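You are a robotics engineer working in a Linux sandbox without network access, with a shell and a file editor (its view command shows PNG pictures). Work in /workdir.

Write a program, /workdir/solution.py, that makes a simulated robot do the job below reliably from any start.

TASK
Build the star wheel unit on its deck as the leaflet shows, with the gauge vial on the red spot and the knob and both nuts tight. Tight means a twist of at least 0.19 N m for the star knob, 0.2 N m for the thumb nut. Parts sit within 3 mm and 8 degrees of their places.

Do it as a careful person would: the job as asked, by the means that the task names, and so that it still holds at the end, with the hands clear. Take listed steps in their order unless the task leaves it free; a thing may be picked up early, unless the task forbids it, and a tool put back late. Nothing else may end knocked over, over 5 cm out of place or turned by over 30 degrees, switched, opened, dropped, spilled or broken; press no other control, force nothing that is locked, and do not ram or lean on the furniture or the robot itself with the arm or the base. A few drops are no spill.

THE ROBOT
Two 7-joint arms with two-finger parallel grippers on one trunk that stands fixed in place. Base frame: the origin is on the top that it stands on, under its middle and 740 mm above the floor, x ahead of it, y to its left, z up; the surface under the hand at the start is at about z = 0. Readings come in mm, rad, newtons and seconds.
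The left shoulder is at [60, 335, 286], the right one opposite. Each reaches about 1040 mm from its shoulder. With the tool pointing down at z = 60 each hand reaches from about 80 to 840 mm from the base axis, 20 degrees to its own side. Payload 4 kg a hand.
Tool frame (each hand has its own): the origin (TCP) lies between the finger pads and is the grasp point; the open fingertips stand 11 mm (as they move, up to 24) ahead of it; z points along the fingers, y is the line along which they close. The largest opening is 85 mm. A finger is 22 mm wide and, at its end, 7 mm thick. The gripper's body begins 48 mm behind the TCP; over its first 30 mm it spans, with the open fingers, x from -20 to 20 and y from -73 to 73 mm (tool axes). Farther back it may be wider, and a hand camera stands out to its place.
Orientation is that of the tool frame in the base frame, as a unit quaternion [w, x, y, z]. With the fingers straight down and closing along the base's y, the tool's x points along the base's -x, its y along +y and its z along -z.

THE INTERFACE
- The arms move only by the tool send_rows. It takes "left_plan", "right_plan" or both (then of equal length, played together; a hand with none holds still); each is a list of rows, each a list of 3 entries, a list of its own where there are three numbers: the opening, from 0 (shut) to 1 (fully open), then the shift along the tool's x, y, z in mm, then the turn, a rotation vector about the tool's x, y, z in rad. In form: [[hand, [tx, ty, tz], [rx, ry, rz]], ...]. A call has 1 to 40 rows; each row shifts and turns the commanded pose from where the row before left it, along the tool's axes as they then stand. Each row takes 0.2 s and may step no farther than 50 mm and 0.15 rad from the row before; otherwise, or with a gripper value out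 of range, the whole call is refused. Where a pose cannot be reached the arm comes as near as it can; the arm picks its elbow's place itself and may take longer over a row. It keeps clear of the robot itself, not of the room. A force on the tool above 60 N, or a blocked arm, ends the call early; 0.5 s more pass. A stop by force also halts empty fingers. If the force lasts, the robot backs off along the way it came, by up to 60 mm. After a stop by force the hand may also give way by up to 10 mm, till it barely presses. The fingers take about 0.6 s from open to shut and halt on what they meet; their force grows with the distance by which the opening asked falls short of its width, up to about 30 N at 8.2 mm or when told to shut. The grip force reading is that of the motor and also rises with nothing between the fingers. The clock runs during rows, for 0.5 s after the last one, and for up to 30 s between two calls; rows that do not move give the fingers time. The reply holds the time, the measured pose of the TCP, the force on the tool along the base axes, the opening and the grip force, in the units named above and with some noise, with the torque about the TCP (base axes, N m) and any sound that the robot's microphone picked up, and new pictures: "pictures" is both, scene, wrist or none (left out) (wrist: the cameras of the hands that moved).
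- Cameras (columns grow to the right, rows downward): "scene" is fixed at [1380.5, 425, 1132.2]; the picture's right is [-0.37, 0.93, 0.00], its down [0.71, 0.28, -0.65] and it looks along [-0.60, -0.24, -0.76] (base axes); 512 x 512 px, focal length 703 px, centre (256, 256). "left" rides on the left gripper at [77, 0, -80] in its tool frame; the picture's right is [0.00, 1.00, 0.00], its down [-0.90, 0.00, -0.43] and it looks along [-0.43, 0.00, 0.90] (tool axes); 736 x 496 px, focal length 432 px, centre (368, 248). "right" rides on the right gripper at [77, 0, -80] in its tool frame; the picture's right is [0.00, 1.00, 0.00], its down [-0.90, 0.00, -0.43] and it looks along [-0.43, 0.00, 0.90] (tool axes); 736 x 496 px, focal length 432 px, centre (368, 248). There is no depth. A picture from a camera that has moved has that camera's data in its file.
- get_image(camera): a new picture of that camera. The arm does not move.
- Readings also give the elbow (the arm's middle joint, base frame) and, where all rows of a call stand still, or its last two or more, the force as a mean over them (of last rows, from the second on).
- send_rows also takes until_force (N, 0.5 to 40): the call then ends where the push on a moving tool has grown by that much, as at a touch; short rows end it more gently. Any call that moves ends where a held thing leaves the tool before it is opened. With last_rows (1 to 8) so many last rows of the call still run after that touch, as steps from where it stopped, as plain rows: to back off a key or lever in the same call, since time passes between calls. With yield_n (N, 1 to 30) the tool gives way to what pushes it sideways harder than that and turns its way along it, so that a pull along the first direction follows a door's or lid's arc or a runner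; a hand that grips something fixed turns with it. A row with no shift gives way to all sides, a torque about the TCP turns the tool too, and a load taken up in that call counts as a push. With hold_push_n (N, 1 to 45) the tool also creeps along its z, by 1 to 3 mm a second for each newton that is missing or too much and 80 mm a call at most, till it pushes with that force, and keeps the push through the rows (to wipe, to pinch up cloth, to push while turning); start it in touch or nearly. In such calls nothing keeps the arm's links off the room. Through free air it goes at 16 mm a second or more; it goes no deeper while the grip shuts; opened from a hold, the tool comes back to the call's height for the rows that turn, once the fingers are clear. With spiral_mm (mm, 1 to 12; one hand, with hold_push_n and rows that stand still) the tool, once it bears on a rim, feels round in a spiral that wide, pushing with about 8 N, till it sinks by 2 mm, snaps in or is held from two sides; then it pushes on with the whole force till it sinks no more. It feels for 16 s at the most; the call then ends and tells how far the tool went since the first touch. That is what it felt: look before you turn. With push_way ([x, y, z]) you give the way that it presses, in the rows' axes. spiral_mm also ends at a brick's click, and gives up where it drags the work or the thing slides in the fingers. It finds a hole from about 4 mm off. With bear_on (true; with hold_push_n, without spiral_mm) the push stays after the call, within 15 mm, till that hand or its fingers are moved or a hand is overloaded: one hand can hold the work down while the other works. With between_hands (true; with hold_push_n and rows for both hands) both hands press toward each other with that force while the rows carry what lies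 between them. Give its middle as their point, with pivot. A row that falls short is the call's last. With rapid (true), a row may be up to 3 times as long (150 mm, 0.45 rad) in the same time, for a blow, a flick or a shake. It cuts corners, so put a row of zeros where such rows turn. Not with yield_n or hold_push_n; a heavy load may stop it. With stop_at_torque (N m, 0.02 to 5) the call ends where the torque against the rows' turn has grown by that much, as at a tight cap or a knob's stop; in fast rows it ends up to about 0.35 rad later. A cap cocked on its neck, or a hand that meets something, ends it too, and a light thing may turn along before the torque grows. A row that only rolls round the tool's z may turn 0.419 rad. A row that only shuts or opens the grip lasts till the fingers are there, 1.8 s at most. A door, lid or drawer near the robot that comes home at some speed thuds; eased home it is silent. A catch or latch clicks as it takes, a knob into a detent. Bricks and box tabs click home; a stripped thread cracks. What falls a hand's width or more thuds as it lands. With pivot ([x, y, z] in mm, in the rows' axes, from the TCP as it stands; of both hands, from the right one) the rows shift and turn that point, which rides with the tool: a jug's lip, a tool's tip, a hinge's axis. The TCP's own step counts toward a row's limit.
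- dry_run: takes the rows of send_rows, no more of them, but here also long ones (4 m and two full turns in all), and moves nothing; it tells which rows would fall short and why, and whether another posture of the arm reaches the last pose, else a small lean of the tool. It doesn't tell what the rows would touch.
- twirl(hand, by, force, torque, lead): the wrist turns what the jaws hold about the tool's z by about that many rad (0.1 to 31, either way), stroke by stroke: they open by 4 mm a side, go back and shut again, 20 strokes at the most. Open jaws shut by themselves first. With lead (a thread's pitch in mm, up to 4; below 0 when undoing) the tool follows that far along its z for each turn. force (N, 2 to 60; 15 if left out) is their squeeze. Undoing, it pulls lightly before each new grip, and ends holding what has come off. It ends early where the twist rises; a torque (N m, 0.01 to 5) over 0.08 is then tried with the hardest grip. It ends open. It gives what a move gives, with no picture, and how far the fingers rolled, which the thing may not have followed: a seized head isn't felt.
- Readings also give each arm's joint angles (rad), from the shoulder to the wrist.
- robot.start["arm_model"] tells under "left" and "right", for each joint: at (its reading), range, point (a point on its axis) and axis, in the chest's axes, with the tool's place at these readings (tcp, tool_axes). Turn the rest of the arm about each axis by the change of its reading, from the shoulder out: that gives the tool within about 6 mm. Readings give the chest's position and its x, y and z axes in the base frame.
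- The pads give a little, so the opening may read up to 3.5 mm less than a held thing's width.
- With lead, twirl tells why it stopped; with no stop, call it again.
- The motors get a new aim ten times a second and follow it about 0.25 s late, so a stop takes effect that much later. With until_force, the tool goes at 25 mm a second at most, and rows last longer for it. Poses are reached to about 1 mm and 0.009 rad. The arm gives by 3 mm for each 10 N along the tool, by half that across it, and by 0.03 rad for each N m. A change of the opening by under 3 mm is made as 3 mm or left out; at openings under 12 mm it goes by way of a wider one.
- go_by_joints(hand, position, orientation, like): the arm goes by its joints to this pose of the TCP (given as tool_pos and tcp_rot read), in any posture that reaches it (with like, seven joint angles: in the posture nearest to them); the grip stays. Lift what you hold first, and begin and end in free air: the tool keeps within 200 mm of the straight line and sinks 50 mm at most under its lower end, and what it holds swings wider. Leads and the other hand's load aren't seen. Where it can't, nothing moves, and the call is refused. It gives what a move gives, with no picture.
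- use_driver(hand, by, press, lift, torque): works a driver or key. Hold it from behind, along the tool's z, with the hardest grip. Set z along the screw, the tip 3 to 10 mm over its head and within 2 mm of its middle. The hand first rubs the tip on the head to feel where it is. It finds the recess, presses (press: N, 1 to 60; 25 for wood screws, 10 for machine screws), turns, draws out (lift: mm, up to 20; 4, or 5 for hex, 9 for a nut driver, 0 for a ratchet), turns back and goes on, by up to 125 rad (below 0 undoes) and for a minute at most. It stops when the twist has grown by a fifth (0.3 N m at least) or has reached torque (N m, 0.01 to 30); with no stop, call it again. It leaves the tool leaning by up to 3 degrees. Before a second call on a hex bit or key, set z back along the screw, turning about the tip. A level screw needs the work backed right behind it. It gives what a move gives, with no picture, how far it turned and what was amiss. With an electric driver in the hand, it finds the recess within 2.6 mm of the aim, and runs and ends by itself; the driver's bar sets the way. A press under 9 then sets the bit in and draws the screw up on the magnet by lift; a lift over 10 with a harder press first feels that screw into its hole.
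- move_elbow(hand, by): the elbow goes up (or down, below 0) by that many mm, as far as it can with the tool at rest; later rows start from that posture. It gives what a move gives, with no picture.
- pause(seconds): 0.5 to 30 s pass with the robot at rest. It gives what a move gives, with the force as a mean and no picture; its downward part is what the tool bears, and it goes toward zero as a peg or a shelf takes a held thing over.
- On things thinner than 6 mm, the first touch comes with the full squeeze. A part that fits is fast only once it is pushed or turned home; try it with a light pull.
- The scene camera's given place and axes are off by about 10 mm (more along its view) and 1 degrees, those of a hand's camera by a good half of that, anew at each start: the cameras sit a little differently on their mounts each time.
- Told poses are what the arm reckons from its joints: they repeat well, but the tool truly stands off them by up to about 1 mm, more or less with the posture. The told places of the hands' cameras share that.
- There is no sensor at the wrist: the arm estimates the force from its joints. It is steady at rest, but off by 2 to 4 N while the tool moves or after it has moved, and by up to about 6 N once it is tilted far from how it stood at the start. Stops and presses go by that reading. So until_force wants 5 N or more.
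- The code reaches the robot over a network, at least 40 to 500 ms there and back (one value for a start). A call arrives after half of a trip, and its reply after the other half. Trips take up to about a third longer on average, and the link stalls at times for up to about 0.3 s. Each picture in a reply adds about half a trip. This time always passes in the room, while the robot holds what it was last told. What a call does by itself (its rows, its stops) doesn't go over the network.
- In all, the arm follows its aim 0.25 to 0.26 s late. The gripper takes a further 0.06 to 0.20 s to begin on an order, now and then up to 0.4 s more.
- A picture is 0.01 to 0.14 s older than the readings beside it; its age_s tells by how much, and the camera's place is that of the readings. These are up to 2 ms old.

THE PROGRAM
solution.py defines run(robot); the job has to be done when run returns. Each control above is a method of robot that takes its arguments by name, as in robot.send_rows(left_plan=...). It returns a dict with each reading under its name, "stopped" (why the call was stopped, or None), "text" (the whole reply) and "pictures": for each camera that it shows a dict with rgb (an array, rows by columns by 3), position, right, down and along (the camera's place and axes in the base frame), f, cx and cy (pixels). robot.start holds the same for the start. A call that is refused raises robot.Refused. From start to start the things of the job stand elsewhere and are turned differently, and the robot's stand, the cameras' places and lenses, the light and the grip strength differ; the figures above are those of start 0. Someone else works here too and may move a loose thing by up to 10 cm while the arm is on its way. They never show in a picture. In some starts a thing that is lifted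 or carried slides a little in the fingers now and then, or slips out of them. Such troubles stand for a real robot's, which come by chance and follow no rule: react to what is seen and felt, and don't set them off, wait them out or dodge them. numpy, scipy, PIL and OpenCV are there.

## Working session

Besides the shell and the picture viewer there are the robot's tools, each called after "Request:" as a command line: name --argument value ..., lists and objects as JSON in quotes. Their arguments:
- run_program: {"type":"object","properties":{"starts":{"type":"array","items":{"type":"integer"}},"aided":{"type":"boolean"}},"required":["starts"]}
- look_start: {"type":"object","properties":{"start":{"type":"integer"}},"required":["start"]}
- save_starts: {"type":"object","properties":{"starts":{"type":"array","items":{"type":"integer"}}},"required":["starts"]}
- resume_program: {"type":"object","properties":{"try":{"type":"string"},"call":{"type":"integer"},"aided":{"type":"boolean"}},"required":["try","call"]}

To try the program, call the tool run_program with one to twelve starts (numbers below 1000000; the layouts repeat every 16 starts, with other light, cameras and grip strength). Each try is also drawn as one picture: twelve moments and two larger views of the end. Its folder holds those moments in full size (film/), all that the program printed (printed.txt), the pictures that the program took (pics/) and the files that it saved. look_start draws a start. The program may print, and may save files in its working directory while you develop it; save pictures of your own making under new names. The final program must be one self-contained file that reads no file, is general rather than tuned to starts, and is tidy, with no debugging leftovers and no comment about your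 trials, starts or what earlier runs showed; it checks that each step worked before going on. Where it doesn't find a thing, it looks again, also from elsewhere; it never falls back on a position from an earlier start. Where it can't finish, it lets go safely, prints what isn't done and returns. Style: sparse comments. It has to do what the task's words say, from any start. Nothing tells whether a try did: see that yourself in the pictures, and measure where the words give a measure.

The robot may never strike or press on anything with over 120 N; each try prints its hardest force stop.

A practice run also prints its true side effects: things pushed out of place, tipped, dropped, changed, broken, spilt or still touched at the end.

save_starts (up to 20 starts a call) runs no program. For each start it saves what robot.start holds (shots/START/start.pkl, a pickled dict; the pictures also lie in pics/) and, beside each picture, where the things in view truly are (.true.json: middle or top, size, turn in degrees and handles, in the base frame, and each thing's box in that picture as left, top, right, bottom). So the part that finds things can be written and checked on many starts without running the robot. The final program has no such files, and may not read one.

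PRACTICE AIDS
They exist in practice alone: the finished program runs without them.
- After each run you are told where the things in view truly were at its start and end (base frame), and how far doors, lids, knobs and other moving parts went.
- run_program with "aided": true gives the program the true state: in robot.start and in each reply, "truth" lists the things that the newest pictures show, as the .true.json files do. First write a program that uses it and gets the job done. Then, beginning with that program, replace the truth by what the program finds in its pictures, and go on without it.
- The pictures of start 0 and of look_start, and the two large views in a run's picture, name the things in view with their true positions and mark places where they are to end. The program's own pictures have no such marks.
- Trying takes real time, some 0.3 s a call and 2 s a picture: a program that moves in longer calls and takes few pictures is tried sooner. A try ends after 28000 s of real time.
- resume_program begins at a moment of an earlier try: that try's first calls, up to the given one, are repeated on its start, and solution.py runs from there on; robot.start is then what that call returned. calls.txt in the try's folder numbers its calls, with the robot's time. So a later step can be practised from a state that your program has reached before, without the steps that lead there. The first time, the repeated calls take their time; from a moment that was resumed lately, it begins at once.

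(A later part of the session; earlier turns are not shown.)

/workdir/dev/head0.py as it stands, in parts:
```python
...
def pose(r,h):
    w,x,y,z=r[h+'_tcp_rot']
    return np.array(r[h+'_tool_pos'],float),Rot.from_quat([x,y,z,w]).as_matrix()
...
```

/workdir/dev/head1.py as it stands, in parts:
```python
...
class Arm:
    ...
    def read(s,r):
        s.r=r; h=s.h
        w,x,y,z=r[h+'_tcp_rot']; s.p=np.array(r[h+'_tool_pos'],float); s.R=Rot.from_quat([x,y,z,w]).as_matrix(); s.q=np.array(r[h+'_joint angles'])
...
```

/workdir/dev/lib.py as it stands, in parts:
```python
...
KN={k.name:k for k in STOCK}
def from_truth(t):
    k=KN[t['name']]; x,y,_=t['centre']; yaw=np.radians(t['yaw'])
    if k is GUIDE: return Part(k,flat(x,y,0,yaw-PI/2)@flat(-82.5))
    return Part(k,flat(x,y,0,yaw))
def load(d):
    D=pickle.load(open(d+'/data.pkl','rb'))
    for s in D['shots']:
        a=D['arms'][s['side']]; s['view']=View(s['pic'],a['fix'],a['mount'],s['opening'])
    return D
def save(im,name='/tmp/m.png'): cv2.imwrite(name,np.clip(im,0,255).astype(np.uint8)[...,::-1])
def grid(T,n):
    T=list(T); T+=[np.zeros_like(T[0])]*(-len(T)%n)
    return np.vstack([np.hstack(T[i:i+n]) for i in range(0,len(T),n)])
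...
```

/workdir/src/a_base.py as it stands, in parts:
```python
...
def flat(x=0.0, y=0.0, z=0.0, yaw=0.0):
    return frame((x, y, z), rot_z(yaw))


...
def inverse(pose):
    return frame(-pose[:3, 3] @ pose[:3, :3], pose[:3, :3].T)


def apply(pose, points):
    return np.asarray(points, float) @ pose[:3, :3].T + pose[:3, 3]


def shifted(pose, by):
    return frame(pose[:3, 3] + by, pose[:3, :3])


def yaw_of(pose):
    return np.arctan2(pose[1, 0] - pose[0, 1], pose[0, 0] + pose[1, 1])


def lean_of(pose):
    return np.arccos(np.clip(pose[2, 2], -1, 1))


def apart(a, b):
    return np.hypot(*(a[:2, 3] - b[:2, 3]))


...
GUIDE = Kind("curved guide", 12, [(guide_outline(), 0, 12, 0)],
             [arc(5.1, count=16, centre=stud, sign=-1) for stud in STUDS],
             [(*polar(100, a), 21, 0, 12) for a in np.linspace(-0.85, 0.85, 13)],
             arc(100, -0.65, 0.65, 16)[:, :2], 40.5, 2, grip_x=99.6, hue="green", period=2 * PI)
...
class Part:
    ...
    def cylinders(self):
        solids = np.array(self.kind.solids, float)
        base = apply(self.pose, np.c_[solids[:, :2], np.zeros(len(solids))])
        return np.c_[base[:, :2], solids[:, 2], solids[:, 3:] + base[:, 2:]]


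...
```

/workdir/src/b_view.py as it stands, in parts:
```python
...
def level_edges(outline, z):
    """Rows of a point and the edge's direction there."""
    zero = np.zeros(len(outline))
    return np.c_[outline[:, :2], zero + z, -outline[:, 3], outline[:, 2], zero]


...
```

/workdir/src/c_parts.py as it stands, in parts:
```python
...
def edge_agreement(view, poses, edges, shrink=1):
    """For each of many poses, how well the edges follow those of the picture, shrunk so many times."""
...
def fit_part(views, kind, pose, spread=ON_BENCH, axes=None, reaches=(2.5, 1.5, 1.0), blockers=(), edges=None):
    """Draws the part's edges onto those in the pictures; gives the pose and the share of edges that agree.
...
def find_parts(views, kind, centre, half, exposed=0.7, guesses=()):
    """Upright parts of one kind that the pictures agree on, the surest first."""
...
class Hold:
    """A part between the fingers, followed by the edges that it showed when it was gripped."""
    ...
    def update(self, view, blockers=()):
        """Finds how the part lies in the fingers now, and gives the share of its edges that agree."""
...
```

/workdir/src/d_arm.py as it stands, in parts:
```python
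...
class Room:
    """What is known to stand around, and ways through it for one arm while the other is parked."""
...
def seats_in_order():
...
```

```bash
cd /workdir; cat > dev/t_hold.py <<'EOF'
exec(open('/workdir/dev/lib.py').read())
for d in ['010_start0','011_start0','011_start8','012_start8','013_start8']:
    try: D=load('/workdir/runs/'+d)
    except Exception as e: print(d,e); continue
    print(d)
    part=hold=None
    for s in D['shots']:
        tag=s['tag'].split(' ')[0]
        if tag not in('hover','gripped','held','down'): continue
        k=KN[s['tag'].split(' ',1)[1]]; v=s['view']
        c=[t for t in s['truth'] if t['name']==k.name]
        if not c: continue
        t=min(c,key=lambda t:np.linalg.norm(np.array(t['centre'])-v.tool[:3,3]))
        t0=time.time()
        if tag=='hover':
            T=from_truth(t); prior=shifted(T.pose,(2,-2,0))
            P=find_parts([v],k,T.grip_point,45,0.3,[prior]); part=P[0]
            print(' %-16s hover score %.2f'%(k.name,part.score),'err',(part.grip_point-T.grip_point)[:2],[round(p.score,2) for p in P[1:]],'%.1fs'%(time.time()-t0))
        elif tag=='gripped':
            hold=Hold(v,part); print('     gripped n',len(hold.edges),'moved',(v.tool@hold.pose)[:3,3]-part.pose[:3,3],'tool y %.2f'%apply(hold.pose,(k.grip_x,0,0))[1])
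        elif hold:
            sh=hold.update(v); ch=inverse(hold.first)@hold.pose; now=v.tool@hold.pose
            print('     ',tag,'share %.2f'%sh,'change',ch[:3,3],Rotation.from_matrix(ch[:3,:3]).as_rotvec()*57.3,'vs truth',apply(now,(82.5 if k is GUIDE else 0,0,k.height/2))-t['centre'],'tilt %.1f'%(lean_of(now)*57.3),t['tilt'],'%.1fs'%(time.time()-t0))
EOF
python3 dev/t_hold.py
```

```text
010_start0
 bronze collar    hover score 0.95 err [ 0.9  -0.41] [] 0.1s
     gripped n 59 moved [-1.24 -0.11 -0.  ] tool y -0.28
      held share 0.83 change [0.26 0.36 1.3 ] [ 0.   -0.02 -0.  ] vs truth [ 0.98 -0.41  1.37] tilt 0.4 0 0.2s
      down share 0.58 change [0.23 0.45 1.38] [-0.01  0.01 -0.  ] vs truth [0.72 0.2  1.39] tilt 0.2 0 0.1s
 white star wheel hover score 0.94 err [ 0.44 -0.31] [] 0.2s
     gripped n 131 moved [ 0.29 -0.5  -0.03] tool y -0.48
      held share 0.95 change [-0.01 -0.02 -0.1 ] [0.07 0.07 0.11] vs truth [ 0.55 -0.2  -0.3 ] tilt 0.3 0 0.0s
      down share 0.82 change [ 0.05 -0.09 -0.2 ] [ 0.2  -0.1   0.24] vs truth [ 0.46 -0.36 -0.35] tilt 0.2 0 0.2s
 black spacer     hover score 0.74 err [ 0.82 -0.41] [] 0.0s
     gripped n 55 moved [-1.37  0.44  0.01] tool y -0.38
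      held share 0.81 change [ 0.02 -0.04 -0.01] [0.03 0.07 0.  ] vs truth [1.01 0.09 0.48] tilt 0.3 0 0.1s
      down share 0.50 change [ 0.05 -0.04 -0.04] [0.06 0.15 0.  ] vs truth [ 1.04 -0.55  0.04] tilt 0.1 0 0.1s
 blue star wheel  hover score 0.93 err [ 0.63 -0.83] [] 0.1s
     gripped n 126 moved [0.02 0.5  0.05] tool y -0.45
      held share 0.92 change [-0.01  0.04 -0.08] [ 0.02 -0.06  0.02] vs truth [ 1.09 -0.06 -0.09] tilt 0.2 0 0.0s
      down share 0.93 change [ 0.02  0.13 -0.2 ] [ 0.26 -0.05  0.02] vs truth [ 0.72 -0.32 -0.46] tilt 0.3 0 0.0s
 steel sleeve     hover score 0.93 err [1.1  0.36] [] 0.0s
     gripped n 43 moved [-0.6   0.51  0.  ] tool y -0.25
      held share 0.00 change [0. 0. 0.] [0. 0. 0.] vs truth [-87.74 194.87  62.46] tilt 0.1 0 0.1s
      down share 0.00 change [0. 0. 0.] [0. 0. 0.] vs truth [-87.85 195.01  51.56] tilt 0.2 0 0.1s
 steel sleeve     hover score 0.94 err [ 0.91 -0.54] [] 0.0s
     gripped n 45 moved [-1.34  0.73 -0.  ] tool y -0.39
      held share 0.90 change [-0.1   0.    0.01] [ 0.01  0.14 -0.  ] vs truth [ 0.82 -0.57 -0.56] tilt 0.3 0 0.0s
      down share 0.80 change [-0.06 -0.02  0.  ] [-0.02  0.16  0.  ] vs truth [ 0.3  -0.93  0.08] tilt 0.3 0 0.1s
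011_start0
 bronze collar    hover score 0.94 err [ 1.22 -0.17] [] 0.0s
     gripped n 57 moved [-1.1  -0.33 -0.  ] tool y 0.11
      held share 0.79 change [0.26 0.28 0.86] [ 0.01 -0.01  0.  ] vs truth [ 1.12 -0.45  1.56] tilt 0.0 0 0.1s
      down share 0.49 change [0.2  0.36 0.88] [ 0.01 -0.    0.  ] vs truth [1.   0.09 1.06] tilt 0.3 0 0.1s
 white star wheel hover score 0.97 err [-0.51 -1.61] [] 0.1s
     gripped n 120 moved [ 0.16 -0.44  0.08] tool y -0.72
 white star wheel hover score 0.98 err [-0.86 -0.87] [] 0.2s
     gripped n 121 moved [-0.13 -0.24 -0.13] tool y -0.78
      held share 0.96 change [ 0.05 -0.04 -0.11] [-0.   -0.06  0.1 ] vs truth [-0.31 -1.59 -0.34] tilt 0.2 0 0.0s
      down share 0.84 change [ 0.08 -0.1  -0.19] [-0.05 -0.07  0.11] vs truth [-0.49 -2.1  -0.53] tilt 0.2 0 0.1s
 black spacer     hover score 0.75 err [ 1.1  -0.41] [] 0.0s
     gripped n 53 moved [-1.56  0.21 -0.  ] tool y 0.06
      held share 0.78 change [ 0.04 -0.05 -0.03] [0.03 0.06 0.  ] vs truth [ 1.18 -0.85  0.15] tilt 0.2 0 0.1s
      down share 0.52 change [ 0.13 -0.06 -0.07] [ 0.09  0.03 -0.  ] vs truth [ 1.65 -0.79  0.36] tilt 0.2 0 0.1s
 blue star wheel  hover score 0.95 err [ 0.6  -0.95] [] 0.1s
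     gripped n 126 moved [-0.19 -0.42  0.01] tool y -0.07
      held share 0.94 change [ 0.    0.06 -0.09] [ 0.06 -0.04 -0.  ] vs truth [ 0.84 -0.57 -1.05] tilt 0.5 0 0.0s
      down share 0.92 change [ 0.01  0.05 -0.13] [ 0.11 -0.03  0.01] vs truth [ 0.73 -0.87 -0.72] tilt 0.5 0 0.0s
 steel sleeve     hover score 0.96 err [ 0.2  -2.22] [np.float64(0.42)] 0.1s
     gripped n 43 moved [-0.2  -0.84 -0.01] tool y -0.70
      held share 0.93 change [ 0.   -0.03  0.07] [-0.04 -0.04  0.  ] vs truth [ 0.1  -1.54  0.71] tilt 0.4 0 0.0s
      down share 0.66 change [ 0.01 -0.05  0.06] [-0.05  0.07 -0.  ] vs truth [ 0.22 -1.44  0.37] tilt 0.4 0 0.1s
 steel sleeve     hover score 0.92 err [-0.3  -1.73] [] 0.0s
     gripped n 52 moved [ 0.37 -0.23 -0.  ] tool y -0.73
      held share 0.89 change [0.04 0.01 0.01] [ 0.02 -0.08 -0.  ] vs truth [-0.21 -1.05 -0.04] tilt 0.4 0 0.0s
      down share 0.90 change [0.05 0.01 0.04] [-0.01 -0.08 -0.  ] vs truth [ 0.1  -1.1   0.34] tilt 0.2 0 0.0s
 curved guide     hover score 0.94 err [-0.72 -2.39] [] 0.5s
     gripped n 0 moved [-18.34  30.81   0.  ] tool y 0.98
 curved guide     hover score 0.92 err [-0.26 -1.41] [] 0.5s
     gripped n 1 moved [-20.76  27.41   0.  ] tool y 1.01
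 curved guide     hover score 0.88 err [ 0.08 -1.86] [] 0.5s
     gripped n 1 moved [-24.07  27.81   0.  ] tool y 0.66
011_start8
 bronze collar    hover score 0.97 err [0.65 0.51] [] 0.0s
     gripped n 59 moved [ 0.04 -0.43 -0.  ] tool y -0.33
      held share 0.93 change [-0.15  0.14  0.75] [-0.   -0.02 -0.  ] vs truth [-0.86  0.42  0.52] tilt 0.4 0 0.0s
      down share 0.54 change [-0.1   0.13  0.64] [-0.01 -0.02 -0.  ] vs truth [-0.4   0.64  0.58] tilt 0.3 0 0.2s
 white star wheel hover score 0.92 err [-0.56  0.51] [] 0.1s
     gripped n 166 moved [-0.47 -0.05 -0.17] tool y -0.13
      held share 0.87 change [-0.06  0.08 -0.12] [0.02 0.03 0.01] vs truth [-0.45 -0.27 -0.75] tilt 0.1 0 0.0s
      down share 0.76 change [-0.11  0.11 -0.16] [0.2  0.19 0.02] vs truth [-0.21  0.21 -0.31] tilt 0.1 0 0.2s
 black spacer     hover score 0.78 err [0.57 0.04] [] 0.1s
     gripped n 62 moved [0.92 0.51 0.  ] tool y -0.16
      held share 0.93 change [ 0.06 -0.01 -0.06] [0.11 0.21 0.  ] vs truth [ 0.09  0.86 -0.09] tilt 0.6 0 0.0s
      down share 0.59 change [ 0.02  0.02 -0.08] [ 0.09  0.16 -0.  ] vs truth [-0.04  0.18 -0.34] tilt 0.2 0 0.1s
 blue star wheel  hover score 0.92 err [-0.81 -0.27] [] 0.1s
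     gripped n 159 moved [0.28 0.46 0.15] tool y -0.78
      held share 0.96 change [ 0.05  0.12 -0.18] [ 0.01 -0.02  0.01] vs truth [-1.35 -0.25 -1.02] tilt 0.3 0 0.0s
      down share 0.91 change [-0.01  0.04 -0.15] [-0.08  0.08  0.05] vs truth [-0.9  -1.06 -0.78] tilt 0.2 0 0.0s
 steel sleeve     hover score 0.93 err [-0.1  -1.61] [] 0.0s
     gripped n 34 moved [ 0.61  0.16 -0.  ] tool y -0.72
      held share 1.00 change [-0.01 -0.02  0.01] [-0.01  0.02 -0.  ] vs truth [-1.13 -1.32  0.06] tilt 0.0 0 0.0s
      down share 0.73 change [-0.01  0.    0.06] [-0.03  0.01  0.  ] vs truth [-0.71 -1.27  0.21] tilt 0.0 0 0.1s
 steel sleeve     hover score 0.93 err [-0.51 -0.78] [] 0.0s
     gripped n 31 moved [ 0.2  -0.11 -0.  ] tool y -0.75
      held share 0.97 change [ 0.01 -0.02  0.01] [-0.    0.02  0.  ] vs truth [-0.19 -1.43  0.09] tilt 0.3 0 0.0s
      down share 0.67 change [-0.02  0.01  0.02] [ 0.02  0.02 -0.  ] vs truth [-0.33 -1.26 -0.07] tilt 0.2 0 0.1s
 curved guide     hover score 0.97 err [ 0.49 -0.95] [] 0.3s
     gripped n 2 moved [-35.     0.25   0.  ] tool y -1.32
 curved guide     hover score 0.97 err [ 0.22 -0.68] [] 0.4s
     gripped n 0 moved [-51.43   2.51   0.  ] tool y 0.90
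012_start8
 curved guide     hover score 0.95 err [ 0.45 -0.91] [] 0.5s
     gripped n 54 moved [ 0.07 -0.23 -0.01] tool y -1.12
      held share 0.85 change [-0.07  0.09 -0.24] [ 0.07 -0.13 -0.01] vs truth [-0.79 -1.57  0.03] tilt 0.1 0 0.1s
      down share 0.80 change [-0.13 -0.08  0.12] [-0.1  -0.    0.09] vs truth [-1.   -1.85 -0.16] tilt 0.2 0 0.1s
 thumb nut        hover score 0.82 err [-0.25 -0.89] [] 0.1s
     gripped n 33 moved [-0.42 -0.03 -0.  ] tool y -0.82
      held share 0.85 change [-0.    0.07 -0.01] [ 0.09  0.   -0.  ] vs truth [-0.22 -0.1  -0.16] tilt 0.1 0 0.1s
      down share 0.87 change [0.   0.12 0.04] [ 0.09 -0.02 -0.  ] vs truth [-0.25 -0.79 -0.47] tilt 0.1 0 0.0s
      down share 0.76 change [-0.06  0.15  0.09] [0.11 0.06 0.  ] vs truth [-0.21 -1.65 -0.63] tilt 0.3 0 0.1s
      down share 0.71 change [ 0.16 -0.31  0.02] [0.09 0.03 0.  ] vs truth [ 0.12 -1.35 -0.35] tilt 0.8 0 0.1s
      down share 0.81 change [-0.05  0.26 -0.36] [-0.49 -0.28 -0.  ] vs truth [-0.14 -1.47  0.03] tilt 0.4 0 0.1s
 thumb nut        hover score 0.93 err [-0.31  0.48] [] 0.0s
     gripped n 33 moved [ 0.22 -0.01  0.  ] tool y -0.20
      held share 0.91 change [-0.13 -0.06 -0.  ] [-0.1   0.21  0.  ] vs truth [-0.69  0.88 -0.02] tilt 0.3 0 0.0s
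      down share 0.84 change [-0.19 -0.13 -0.01] [-0.14  0.32 -0.  ] vs truth [-0.28  0.48  0.46] tilt 0.4 0 0.1s
      down share 0.72 change [-0.27  0.17 -0.12] [-0.16  0.45 -0.  ] vs truth [-0.04 -0.51  1.21] tilt 0.3 0 0.1s
      down share 0.66 change [ 0.02 -0.63 -3.14] [ 0.96  0.81 -0.01] vs truth [ 0.7   0.43 -0.54] tilt 0.6 0 0.1s
      down share 0.61 change [ 0.26 -1.17 -3.02] [ 0.93  0.76 -0.01] vs truth [ 0.38  1.23 -1.04] tilt 0.8 0 0.1s
013_start8
 red gauge vial   hover score 0.89 err [-0.85 -0.57] [] 0.1s
     gripped n 75 moved [-0.13 -0.59 -0.  ] tool y -0.78
      held share 0.92 change [-0.08  0.   -0.02] [-0.05  0.09 -0.  ] vs truth [-0.12 -0.68 -0.33] tilt 0.5 1 0.0s
      down share 0.47 change [-2.08 20.19  3.77] [23.56  3.38 -0.04] vs truth [-2.76  3.64  0.35] tilt 24.3 1 0.2s
 clamp disc       hover score 0.95 err [ 0.23 -1.29] [] 0.0s
     gripped n 60 moved [-0.78 -0.57  0.01] tool y -0.78
      held share 0.93 change [-0.02  0.02  0.  ] [ 0.03  0.06 -0.  ] vs truth [-0.51 -0.98 -0.32] tilt 0.4 0 0.0s
      down share 0.87 change [-0.02  0.03 -0.01] [ 0.01  0.03 -0.  ] vs truth [-0.59 -1.03 -0.18] tilt 0.4 0 0.0s
 star knob        hover score 0.81 err [-0.62 -0.22] [] 0.1s
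     gripped n 46 moved [-0.2   0.66 -0.02] tool y -0.01
      held share 0.85 change [-0.04 -0.04 -0.03] [-0.04 -0.    0.  ] vs truth [-0.26  0.27  0.23] tilt 0.2 1 0.0s
      down share 0.84 change [ 0.07 -0.24 -0.56] [-0.75 -0.26 -0.34] vs truth [-0.12 -0.13 -0.72] tilt 0.9 0 0.2s
      down share 0.72 change [-0.11 -0.03 -0.52] [-0.81 -0.33 -0.37] vs truth [-0.2  -0.63 -0.1 ] tilt 1.9 0 0.1s
      down share 0.80 change [-1.51 -0.01 -3.1 ] [-0.89  0.32 -2.47] vs truth [ 0.66 -0.08 -0.98] tilt 1.4 0 0.1s
      down share 0.38 change [-1.51 -0.01 -3.1 ] [-0.89  0.32 -2.47] vs truth [0.08 1.02 0.22] tilt 1.7 0 0.1s
```

```bash
cd /workdir; cut -c1-330 runs/012_start8/printed.txt | head -60; echo; cut -c1-330 runs/013_start8/printed.txt | grep -v probe | head -40; echo; cut -c1-500 runs/014_start8/printed.txt | tail -14; grep -n -i "left the\|leaves\|slip" runs/010_start0/calls.txt runs/011_start0/calls.txt | cut -c1-300 | head
```

```text
curved guide left tilt 0 ok True open 40.9 f [-1.58  0.46  1.48] astray 33 t 338.1
   held [349.2   49.42  61.58] ([267.0, 50.0, 67.0], -90.0, 0) 40.3 [-1.22  1.17 -1.21]
   down True [ 0.58 -0.13  0.66] [-0.66  1.26  3.52] ([268.0, 50.0, 40.0], -90.0, 0) 40.3
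   after [349.58  49.06  33.8 ] ([268.0, 50.0, 40.0], -90.0, 2)
thumb nut left tilt 0 ok True open 24.9 f [-1.79 -0.52 -0.2 ] astray 26 t 375.8
   held [275.   -23.41  61.1 ] ([275.0, -24.0, 74.0], 115.0, 0) 24.9 [-0.57  0.32 -1.58]
   down False [ 0.22 -0.01 10.8 ] [-0.88  1.25 -1.82] ([275.0, -23.0, 70.0], 115.0, 0) 24.9
CALL before twirl
   twirl None |  [0.37 1.15 4.71] 37.1 450.0
    ([275.0, -22.0, 64.0], -97.0, 0)
   twirl None |  [0.61 0.52 2.11] 37.1 522.2
    ([275.0, -22.0, 61.0], 80.0, 0)
   twirl the twist at the wrist rose to the torque asked for |  [-0.24  0.57  0.7 ] 37.1 575.0
    ([275.0, -22.0, 59.0], -75.0, 0)
   after [274.79 -23.2   45.8 ] ([275.0, -22.0, 59.0], -75.0, 0)
thumb nut right tilt 0 ok True open 24.4 f [-0.6  -0.42  1.32] astray 11 t 593.1
   held [275.04 122.29  62.3 ] ([275.0, 122.0, 75.0], -49.0, 0) 24.4 [-0.84  0.49 -0.11]
   down False [ 0.19 -0.27  7.13] [-1.72 -0.64  1.26] ([275.0, 122.0, 66.0], -49.0, 0) 24.4
CALL before twirl
   twirl None |  [ 0.1  -0.47  4.83] 37.1 670.7
    ([275.0, 122.0, 63.0], 113.0, 0)
   twirl None |  [ 0.04 -0.18  3.33] 36.0 742.1
    ([275.0, 122.0, 60.0], -66.0, 0)
   twirl the twist at the wrist rose to the torque asked for |  [ 0.42 -0.92  1.53] 36.0 781.5
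    ([275.0, 122.0, 59.0], -68.0, 0)
   after [275.19 122.59  46.37] ([275.0, 122.0, 59.0], -68.0, 0)
Traceback (most recent call last):
  File "solution.py", line 972, in run
    tag[0]='hover '+k.name; job.use(arm); arm.grip=k.width+16
                            ~~~~~~~^^^^^
  File "solution.py", line 865, in use
    self.park(self.active)
    ~~~~~~~~~^^^^^^^^^^^^^
  File "solution.py", line 869, in park
    self.travel(arm, arm.parking)
    ~~~~~~~~~~~^^^^^^^^^^^^^^^^^^
  File "solution.py", line 853, in travel
    raise Trouble("no clear way for the %s hand" % arm.side)
<run_path>.Trouble: no clear way for the right hand

  open tq [-0.17, -0.19, 0.19]
red gauge vial left tilt 0 ok True open 20.0 f [-0.17  0.27 -0.24] astray 12 t 832.6
   held [285.36  48.94  72.1 ] ([285.0, 49.0, 111.0], 8.0, 1) 20.0 [-0.94  0.92 -1.76]
   down True [-0.29  1.03  0.2 ] [-1.13  0.46  1.44] ([285.0, 50.0, 51.0], 9.0, 1) 20.0
   after [285.58  49.05  11.8 ] ([286.0, 50.0, 51.0], 8.0, 0)
clamp disc left tilt 0 ok True open 41.5 f [-1.03 -0.14 -1.4 ] astray 72 t 867.9
   held [349.27  49.3  103.9 ] ([350.0, 49.0, 109.0], 9.0, 0) 41.5 [-0.07 -0.14 -2.24]
   down True [-0.21  0.34  0.  ] [-0.31  2.43  2.37] ([350.0, 49.0, 85.0], 9.0, 0) 41.5
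   after [349.58  49.06  79.8 ] ([350.0, 49.0, 85.0], 8.0, 0)
star knob right tilt 0 ok True open 45.5 f [-0.93  0.62 -0.72] astray 15 t 904.3
   held [349.5   50.73 103.8 ] ([349.0, 50.0, 118.0], -69.0, 1) 45.5 [0.5  0.48 0.41]
   down False [ 0.24 -0.27  9.13] [ 0.32 -1.61  1.32] ([350.0, 50.0, 114.0], -69.0, 0) 45.2
CALL before twirl
   twirl None | {'time_s': 983.9, 'fingers rolled': 16.406, 'strokes': 6} [-0.03, -0.02, 0.06] [-0.8  -0.72  5.73] 66.7 983.9
    ([350.0, 50.0, 110.0], 69.0, 0)
   twirl None | {'time_s': 1043.7, 'fingers rolled': 12.392, 'strokes': 5} [-0.02, -0.17, 0.19] [-1.28 -0.75  4.44] 66.7 1043.7
    ([350.0, 50.0, 107.0], 78.0, 0)
   twirl the twist at the wrist rose to the torque asked for | {'time_s': 1097.4, 'fingers rolled': 8.744, 'strokes': 5} [0.08, 0.16, 0.15] [ 0.87 -1.18  3.73] 66.7 1097.4
    ([350.0, 50.0, 105.0], -65.0, 0)
  open tq [0.03, -0.1, 0.1]
   after [349.99  50.34  90.37] ([350.0, 50.0, 105.0], -69.0, 0)

chest position: [-0.0, -0.1, 285.6]
chest axes: [[1.0, 0.0, 0.0], [0.0, 1.0, 0.0], [0.0, 0.0, 1.0]]
fingers rolled: 0.017
strokes: 2
stopped: the twist at the wrist rose to the torque asked for
None 2.007 2 1010.0 [(-78.0, [275.0, 122.0, 59.0])] .02, -0.03, 0.17]
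right_opening: 36.0
right_grasp_force: 0.0
right_joint angles: [1.316, 0.703, 0.311, 1.642, -0.278, 0.829, -1.916]
right_elbow: [134.9, -67.1, 606.0]
chest position: [-0.0, -0.1, 285.6]
chest axes: [[1.0, 0.0, 0.0], [0.0, 1.0, 0.0], [0.0, 0.0, 1.0]]
fingers rolled: 2.007
strokes: 2
```

```bash
cd /workdir; grep -n "stopped\|STOP" runs/011_start0/calls.txt | cut -c1-220 | head -20; sed -n 60,80p runs/011_start0/calls.txt | cut -c1-200
```

```text
60 139.2 s get_image
61 141.0 s send_rows
62 144.7 s send_rows
63 145.7 s send_rows
64 146.8 s send_rows
65 147.8 s send_rows
66 148.8 s send_rows
67 150.2 s pause
68 150.5 s get_image
69 156.3 s send_rows
70 157.6 s pause
71 157.9 s get_image
72 159.8 s send_rows
73 163.0 s send_rows
74 163.4 s get_image
75 168.5 s send_rows
76 174.0 s send_rows
77 174.3 s get_image
78 175.5 s send_rows
79 176.6 s send_rows
80 177.6 s send_rows
```

```bash
cd /workdir; cat > dev/t_after.py <<'EOF'
exec(open('/workdir/dev/lib.py').read())
T=[]
for ds in [['011_start0'],['011_start8','012_start8','013_start8']]:
  parts=[]
  for d in ds:
    D=load('/workdir/runs/'+d); print(d)
    for s in D['shots']:
        tag=s['tag'].split(' ')[0]
        if tag not in('after','down'): continue
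        k=KN[s['tag'].split(' ',1)[1]]; v=s['view']; deck=D['arms'][s['side']]['deck']
        if tag=='down' and not k.pitch: continue
        seats=[q for g in seats_in_order() for q in g if q.kind is k]
        seat=min(seats,key=lambda q:apart(deck@q.pose,v.tool)); pose=deck@seat.pose
        t=min([t for t in s['truth'] if t['name']==k.name],key=lambda t:np.linalg.norm(np.array(t['centre'])-v.tool[:3,3]))
        room=Room([]); room.deck=deck; room.parts=parts
        B=room.cylinders([],False)+(0,0,-1,1,-1)
        t0=time.time()
        if k.pitch:
            poses=np.array([pose@flat(z=z,yaw=y) for z in np.arange(-2,16,.5) for y in np.linspace(0,k.period,12 if k.period else 1,endpoint=False)])
            sc=[edge_agreement(v,p[None],level_edges(k.layers[0][0],k.height),2)[0] for p in poses]
            start=poses[np.argmax(sc)]
        else: start=pose
        p,sh=fit_part([v],k,start,(.5,.5,2.5,.01,.01,.03),blockers=B)
        e=inverse(pose)@p
        off=[fit_part([v],k,pose@flat(*o),(.5,.5,2.5,.01,.01,.03),blockers=B)[1] for o in((0,0,20),(12,0,0),(0,0,-10))]
        print('  %-22s share %.2f'%(s['tag'],sh),e[:3,3],'yaw %.1f lean %.1f'%(57.3*yaw_of(e),57.3*lean_of(e)),'true z',t['centre'][2]-k.height/2-12-seat.pose[2,3],'wrong',np.array(off),'%.1fs'%(time.time()-t0))
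        if tag=='after':
            parts.append(Part(k,pose,fitted=True))
            if 'start8' in d: T.append(cv2.resize(np.asarray(s['pic']['rgb']),None,fx=.5,fy=.5,interpolation=cv2.INTER_AREA))
save(grid(T,4))
EOF
python3 dev/t_after.py
```

```text
011_start0
  after bronze collar    share 0.88 [-0.06 -0.4   1.78] yaw -0.0 lean 0.2 true z 0.0 wrong [0.42 0.12 0.86] 0.1s
  after white star wheel share 0.99 [-0.67 -0.01 -0.07] yaw 0.7 lean 0.3 true z 0.0 wrong [0.31 0.09 0.99] 0.1s
  after black spacer     share 0.87 [-0.41  0.99 -0.8 ] yaw -0.0 lean 0.3 true z 0.0 wrong [0.25 0.16 0.43] 0.1s
  after blue star wheel  share 0.89 [-0.11 -0.23 -0.8 ] yaw -0.1 lean 0.1 true z 0.0 wrong [0.67 0.12 0.89] 0.1s
  after steel sleeve     share 0.73 [ 0.21  0.93 -4.89] yaw 0.0 lean 0.8 true z 0.0 wrong [0.3  0.1  0.37] 0.1s
  after steel sleeve     share 0.75 [-1.14  0.67 -3.  ] yaw -0.0 lean 0.7 true z 0.0 wrong [0.38 0.11 0.78] 0.1s
011_start8
  after bronze collar    share 0.83 [ 0.04 -0.47  1.36] yaw 0.0 lean 0.3 true z 0.0 wrong [0.83 0.16 0.83] 0.1s
  after white star wheel share 0.83 [ 0.07  0.19 -0.9 ] yaw -0.0 lean 0.1 true z 0.0 wrong [0.16 0.11 0.38] 0.1s
  after black spacer     share 0.86 [ 0.13 -0.3  -0.9 ] yaw -0.0 lean 1.7 true z 0.0 wrong [0.28 0.12 0.86] 0.1s
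  after blue star wheel  share 0.84 [ 0.38  0.32 -0.76] yaw 0.3 lean 0.4 true z 0.0 wrong [0.09 0.09 0.3 ] 0.1s
  after steel sleeve     share 0.75 [0.82 1.04 1.9 ] yaw 0.0 lean 1.2 true z 0.0 wrong [0.27 0.07 0.32] 0.1s
  after steel sleeve     share 0.66 [ 0.7  -0.03 -1.4 ] yaw -0.0 lean 1.1 true z 0.0 wrong [0.27 0.05 0.27] 0.1s
012_start8
  after curved guide     share 0.89 [-0.16  0.59  3.4 ] yaw 0.1 lean 2.7 true z 0.0 wrong [0.24 0.08 0.89] 0.1s
  down thumb nut         share 0.77 [ 0.24  0.6  10.31] yaw 0.0 lean 0.4 true z 11.0 wrong [0.27 0.17 0.23] 0.1s
  down thumb nut         share 0.78 [-0.12 -0.01  4.99] yaw -0.0 lean 0.5 true z 5.0 wrong [0.2  0.16 0.34] 0.1s
  down thumb nut         share 0.81 [-0.12 -0.2   1.85] yaw 0.0 lean 0.4 true z 2.0 wrong [0.21 0.12 0.3 ] 0.1s
  down thumb nut         share 0.73 [0.12 0.12 0.13] yaw 0.0 lean 0.6 true z 0.0 wrong [0.12 0.16 0.35] 0.1s
  after thumb nut        share 0.63 [-0.12 -0.32  1.75] yaw 0.0 lean 3.1 true z 0.0 wrong [0.28 0.16 0.4 ] 0.1s
  down thumb nut         share 0.86 [0.28 0.12 7.26] yaw -0.0 lean 0.1 true z 7.0 wrong [0.22 0.16 0.22] 0.1s
  down thumb nut         share 0.78 [0.01 0.68 4.  ] yaw 0.0 lean 0.4 true z 4.0 wrong [0.1  0.18 0.33] 0.1s
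  down thumb nut         share 0.75 [0.11 0.79 1.09] yaw -0.0 lean 0.4 true z 1.0 wrong [0.13 0.16 0.33] 0.1s
  down thumb nut         share 0.77 [ 0.1   0.37 -0.08] yaw 0.0 lean 0.8 true z 0.0 wrong [0.14 0.14 0.25] 0.1s
  after thumb nut        share 0.69 [-0.48 -1.47 -0.59] yaw -0.1 lean 5.0 true z 0.0 wrong [0.14 0.25 0.27] 0.1s
013_start8
  after red gauge vial   share 0.65 [-4.06  2.95  2.69] yaw -0.0 lean 3.2 true z 0.5 wrong [0.23 0.13 0.48] 0.2s
  after clamp disc       share 0.77 [0.12 0.65 0.06] yaw 0.0 lean 0.9 true z 0.0 wrong [0.1  0.06 0.29] 0.1s
  down star knob         share 0.76 [0.08 0.44 8.7 ] yaw 20.7 lean 0.5 true z 10.0 wrong [0.19 0.19 0.2 ] 0.1s
  down star knob         share 0.77 [-0.76  0.46  4.35] yaw 4.7 lean 0.4 true z 6.0 wrong [0.2  0.22 0.4 ] 0.2s
  down star knob         share 0.79 [-0.57  0.6   1.57] yaw 13.6 lean 0.5 true z 3.0 wrong [0.24 0.14 0.27] 0.2s
  down star knob         share 0.74 [-0.18 -0.02 -0.25] yaw 24.9 lean 0.2 true z 1.0 wrong [0.15 0.16 0.26] 0.1s
  after star knob        share 0.79 [-0.14  0.21  0.34] yaw 20.8 lean 0.3 true z 1.0 wrong [0.17 0.17 0.26] 0.1s
```

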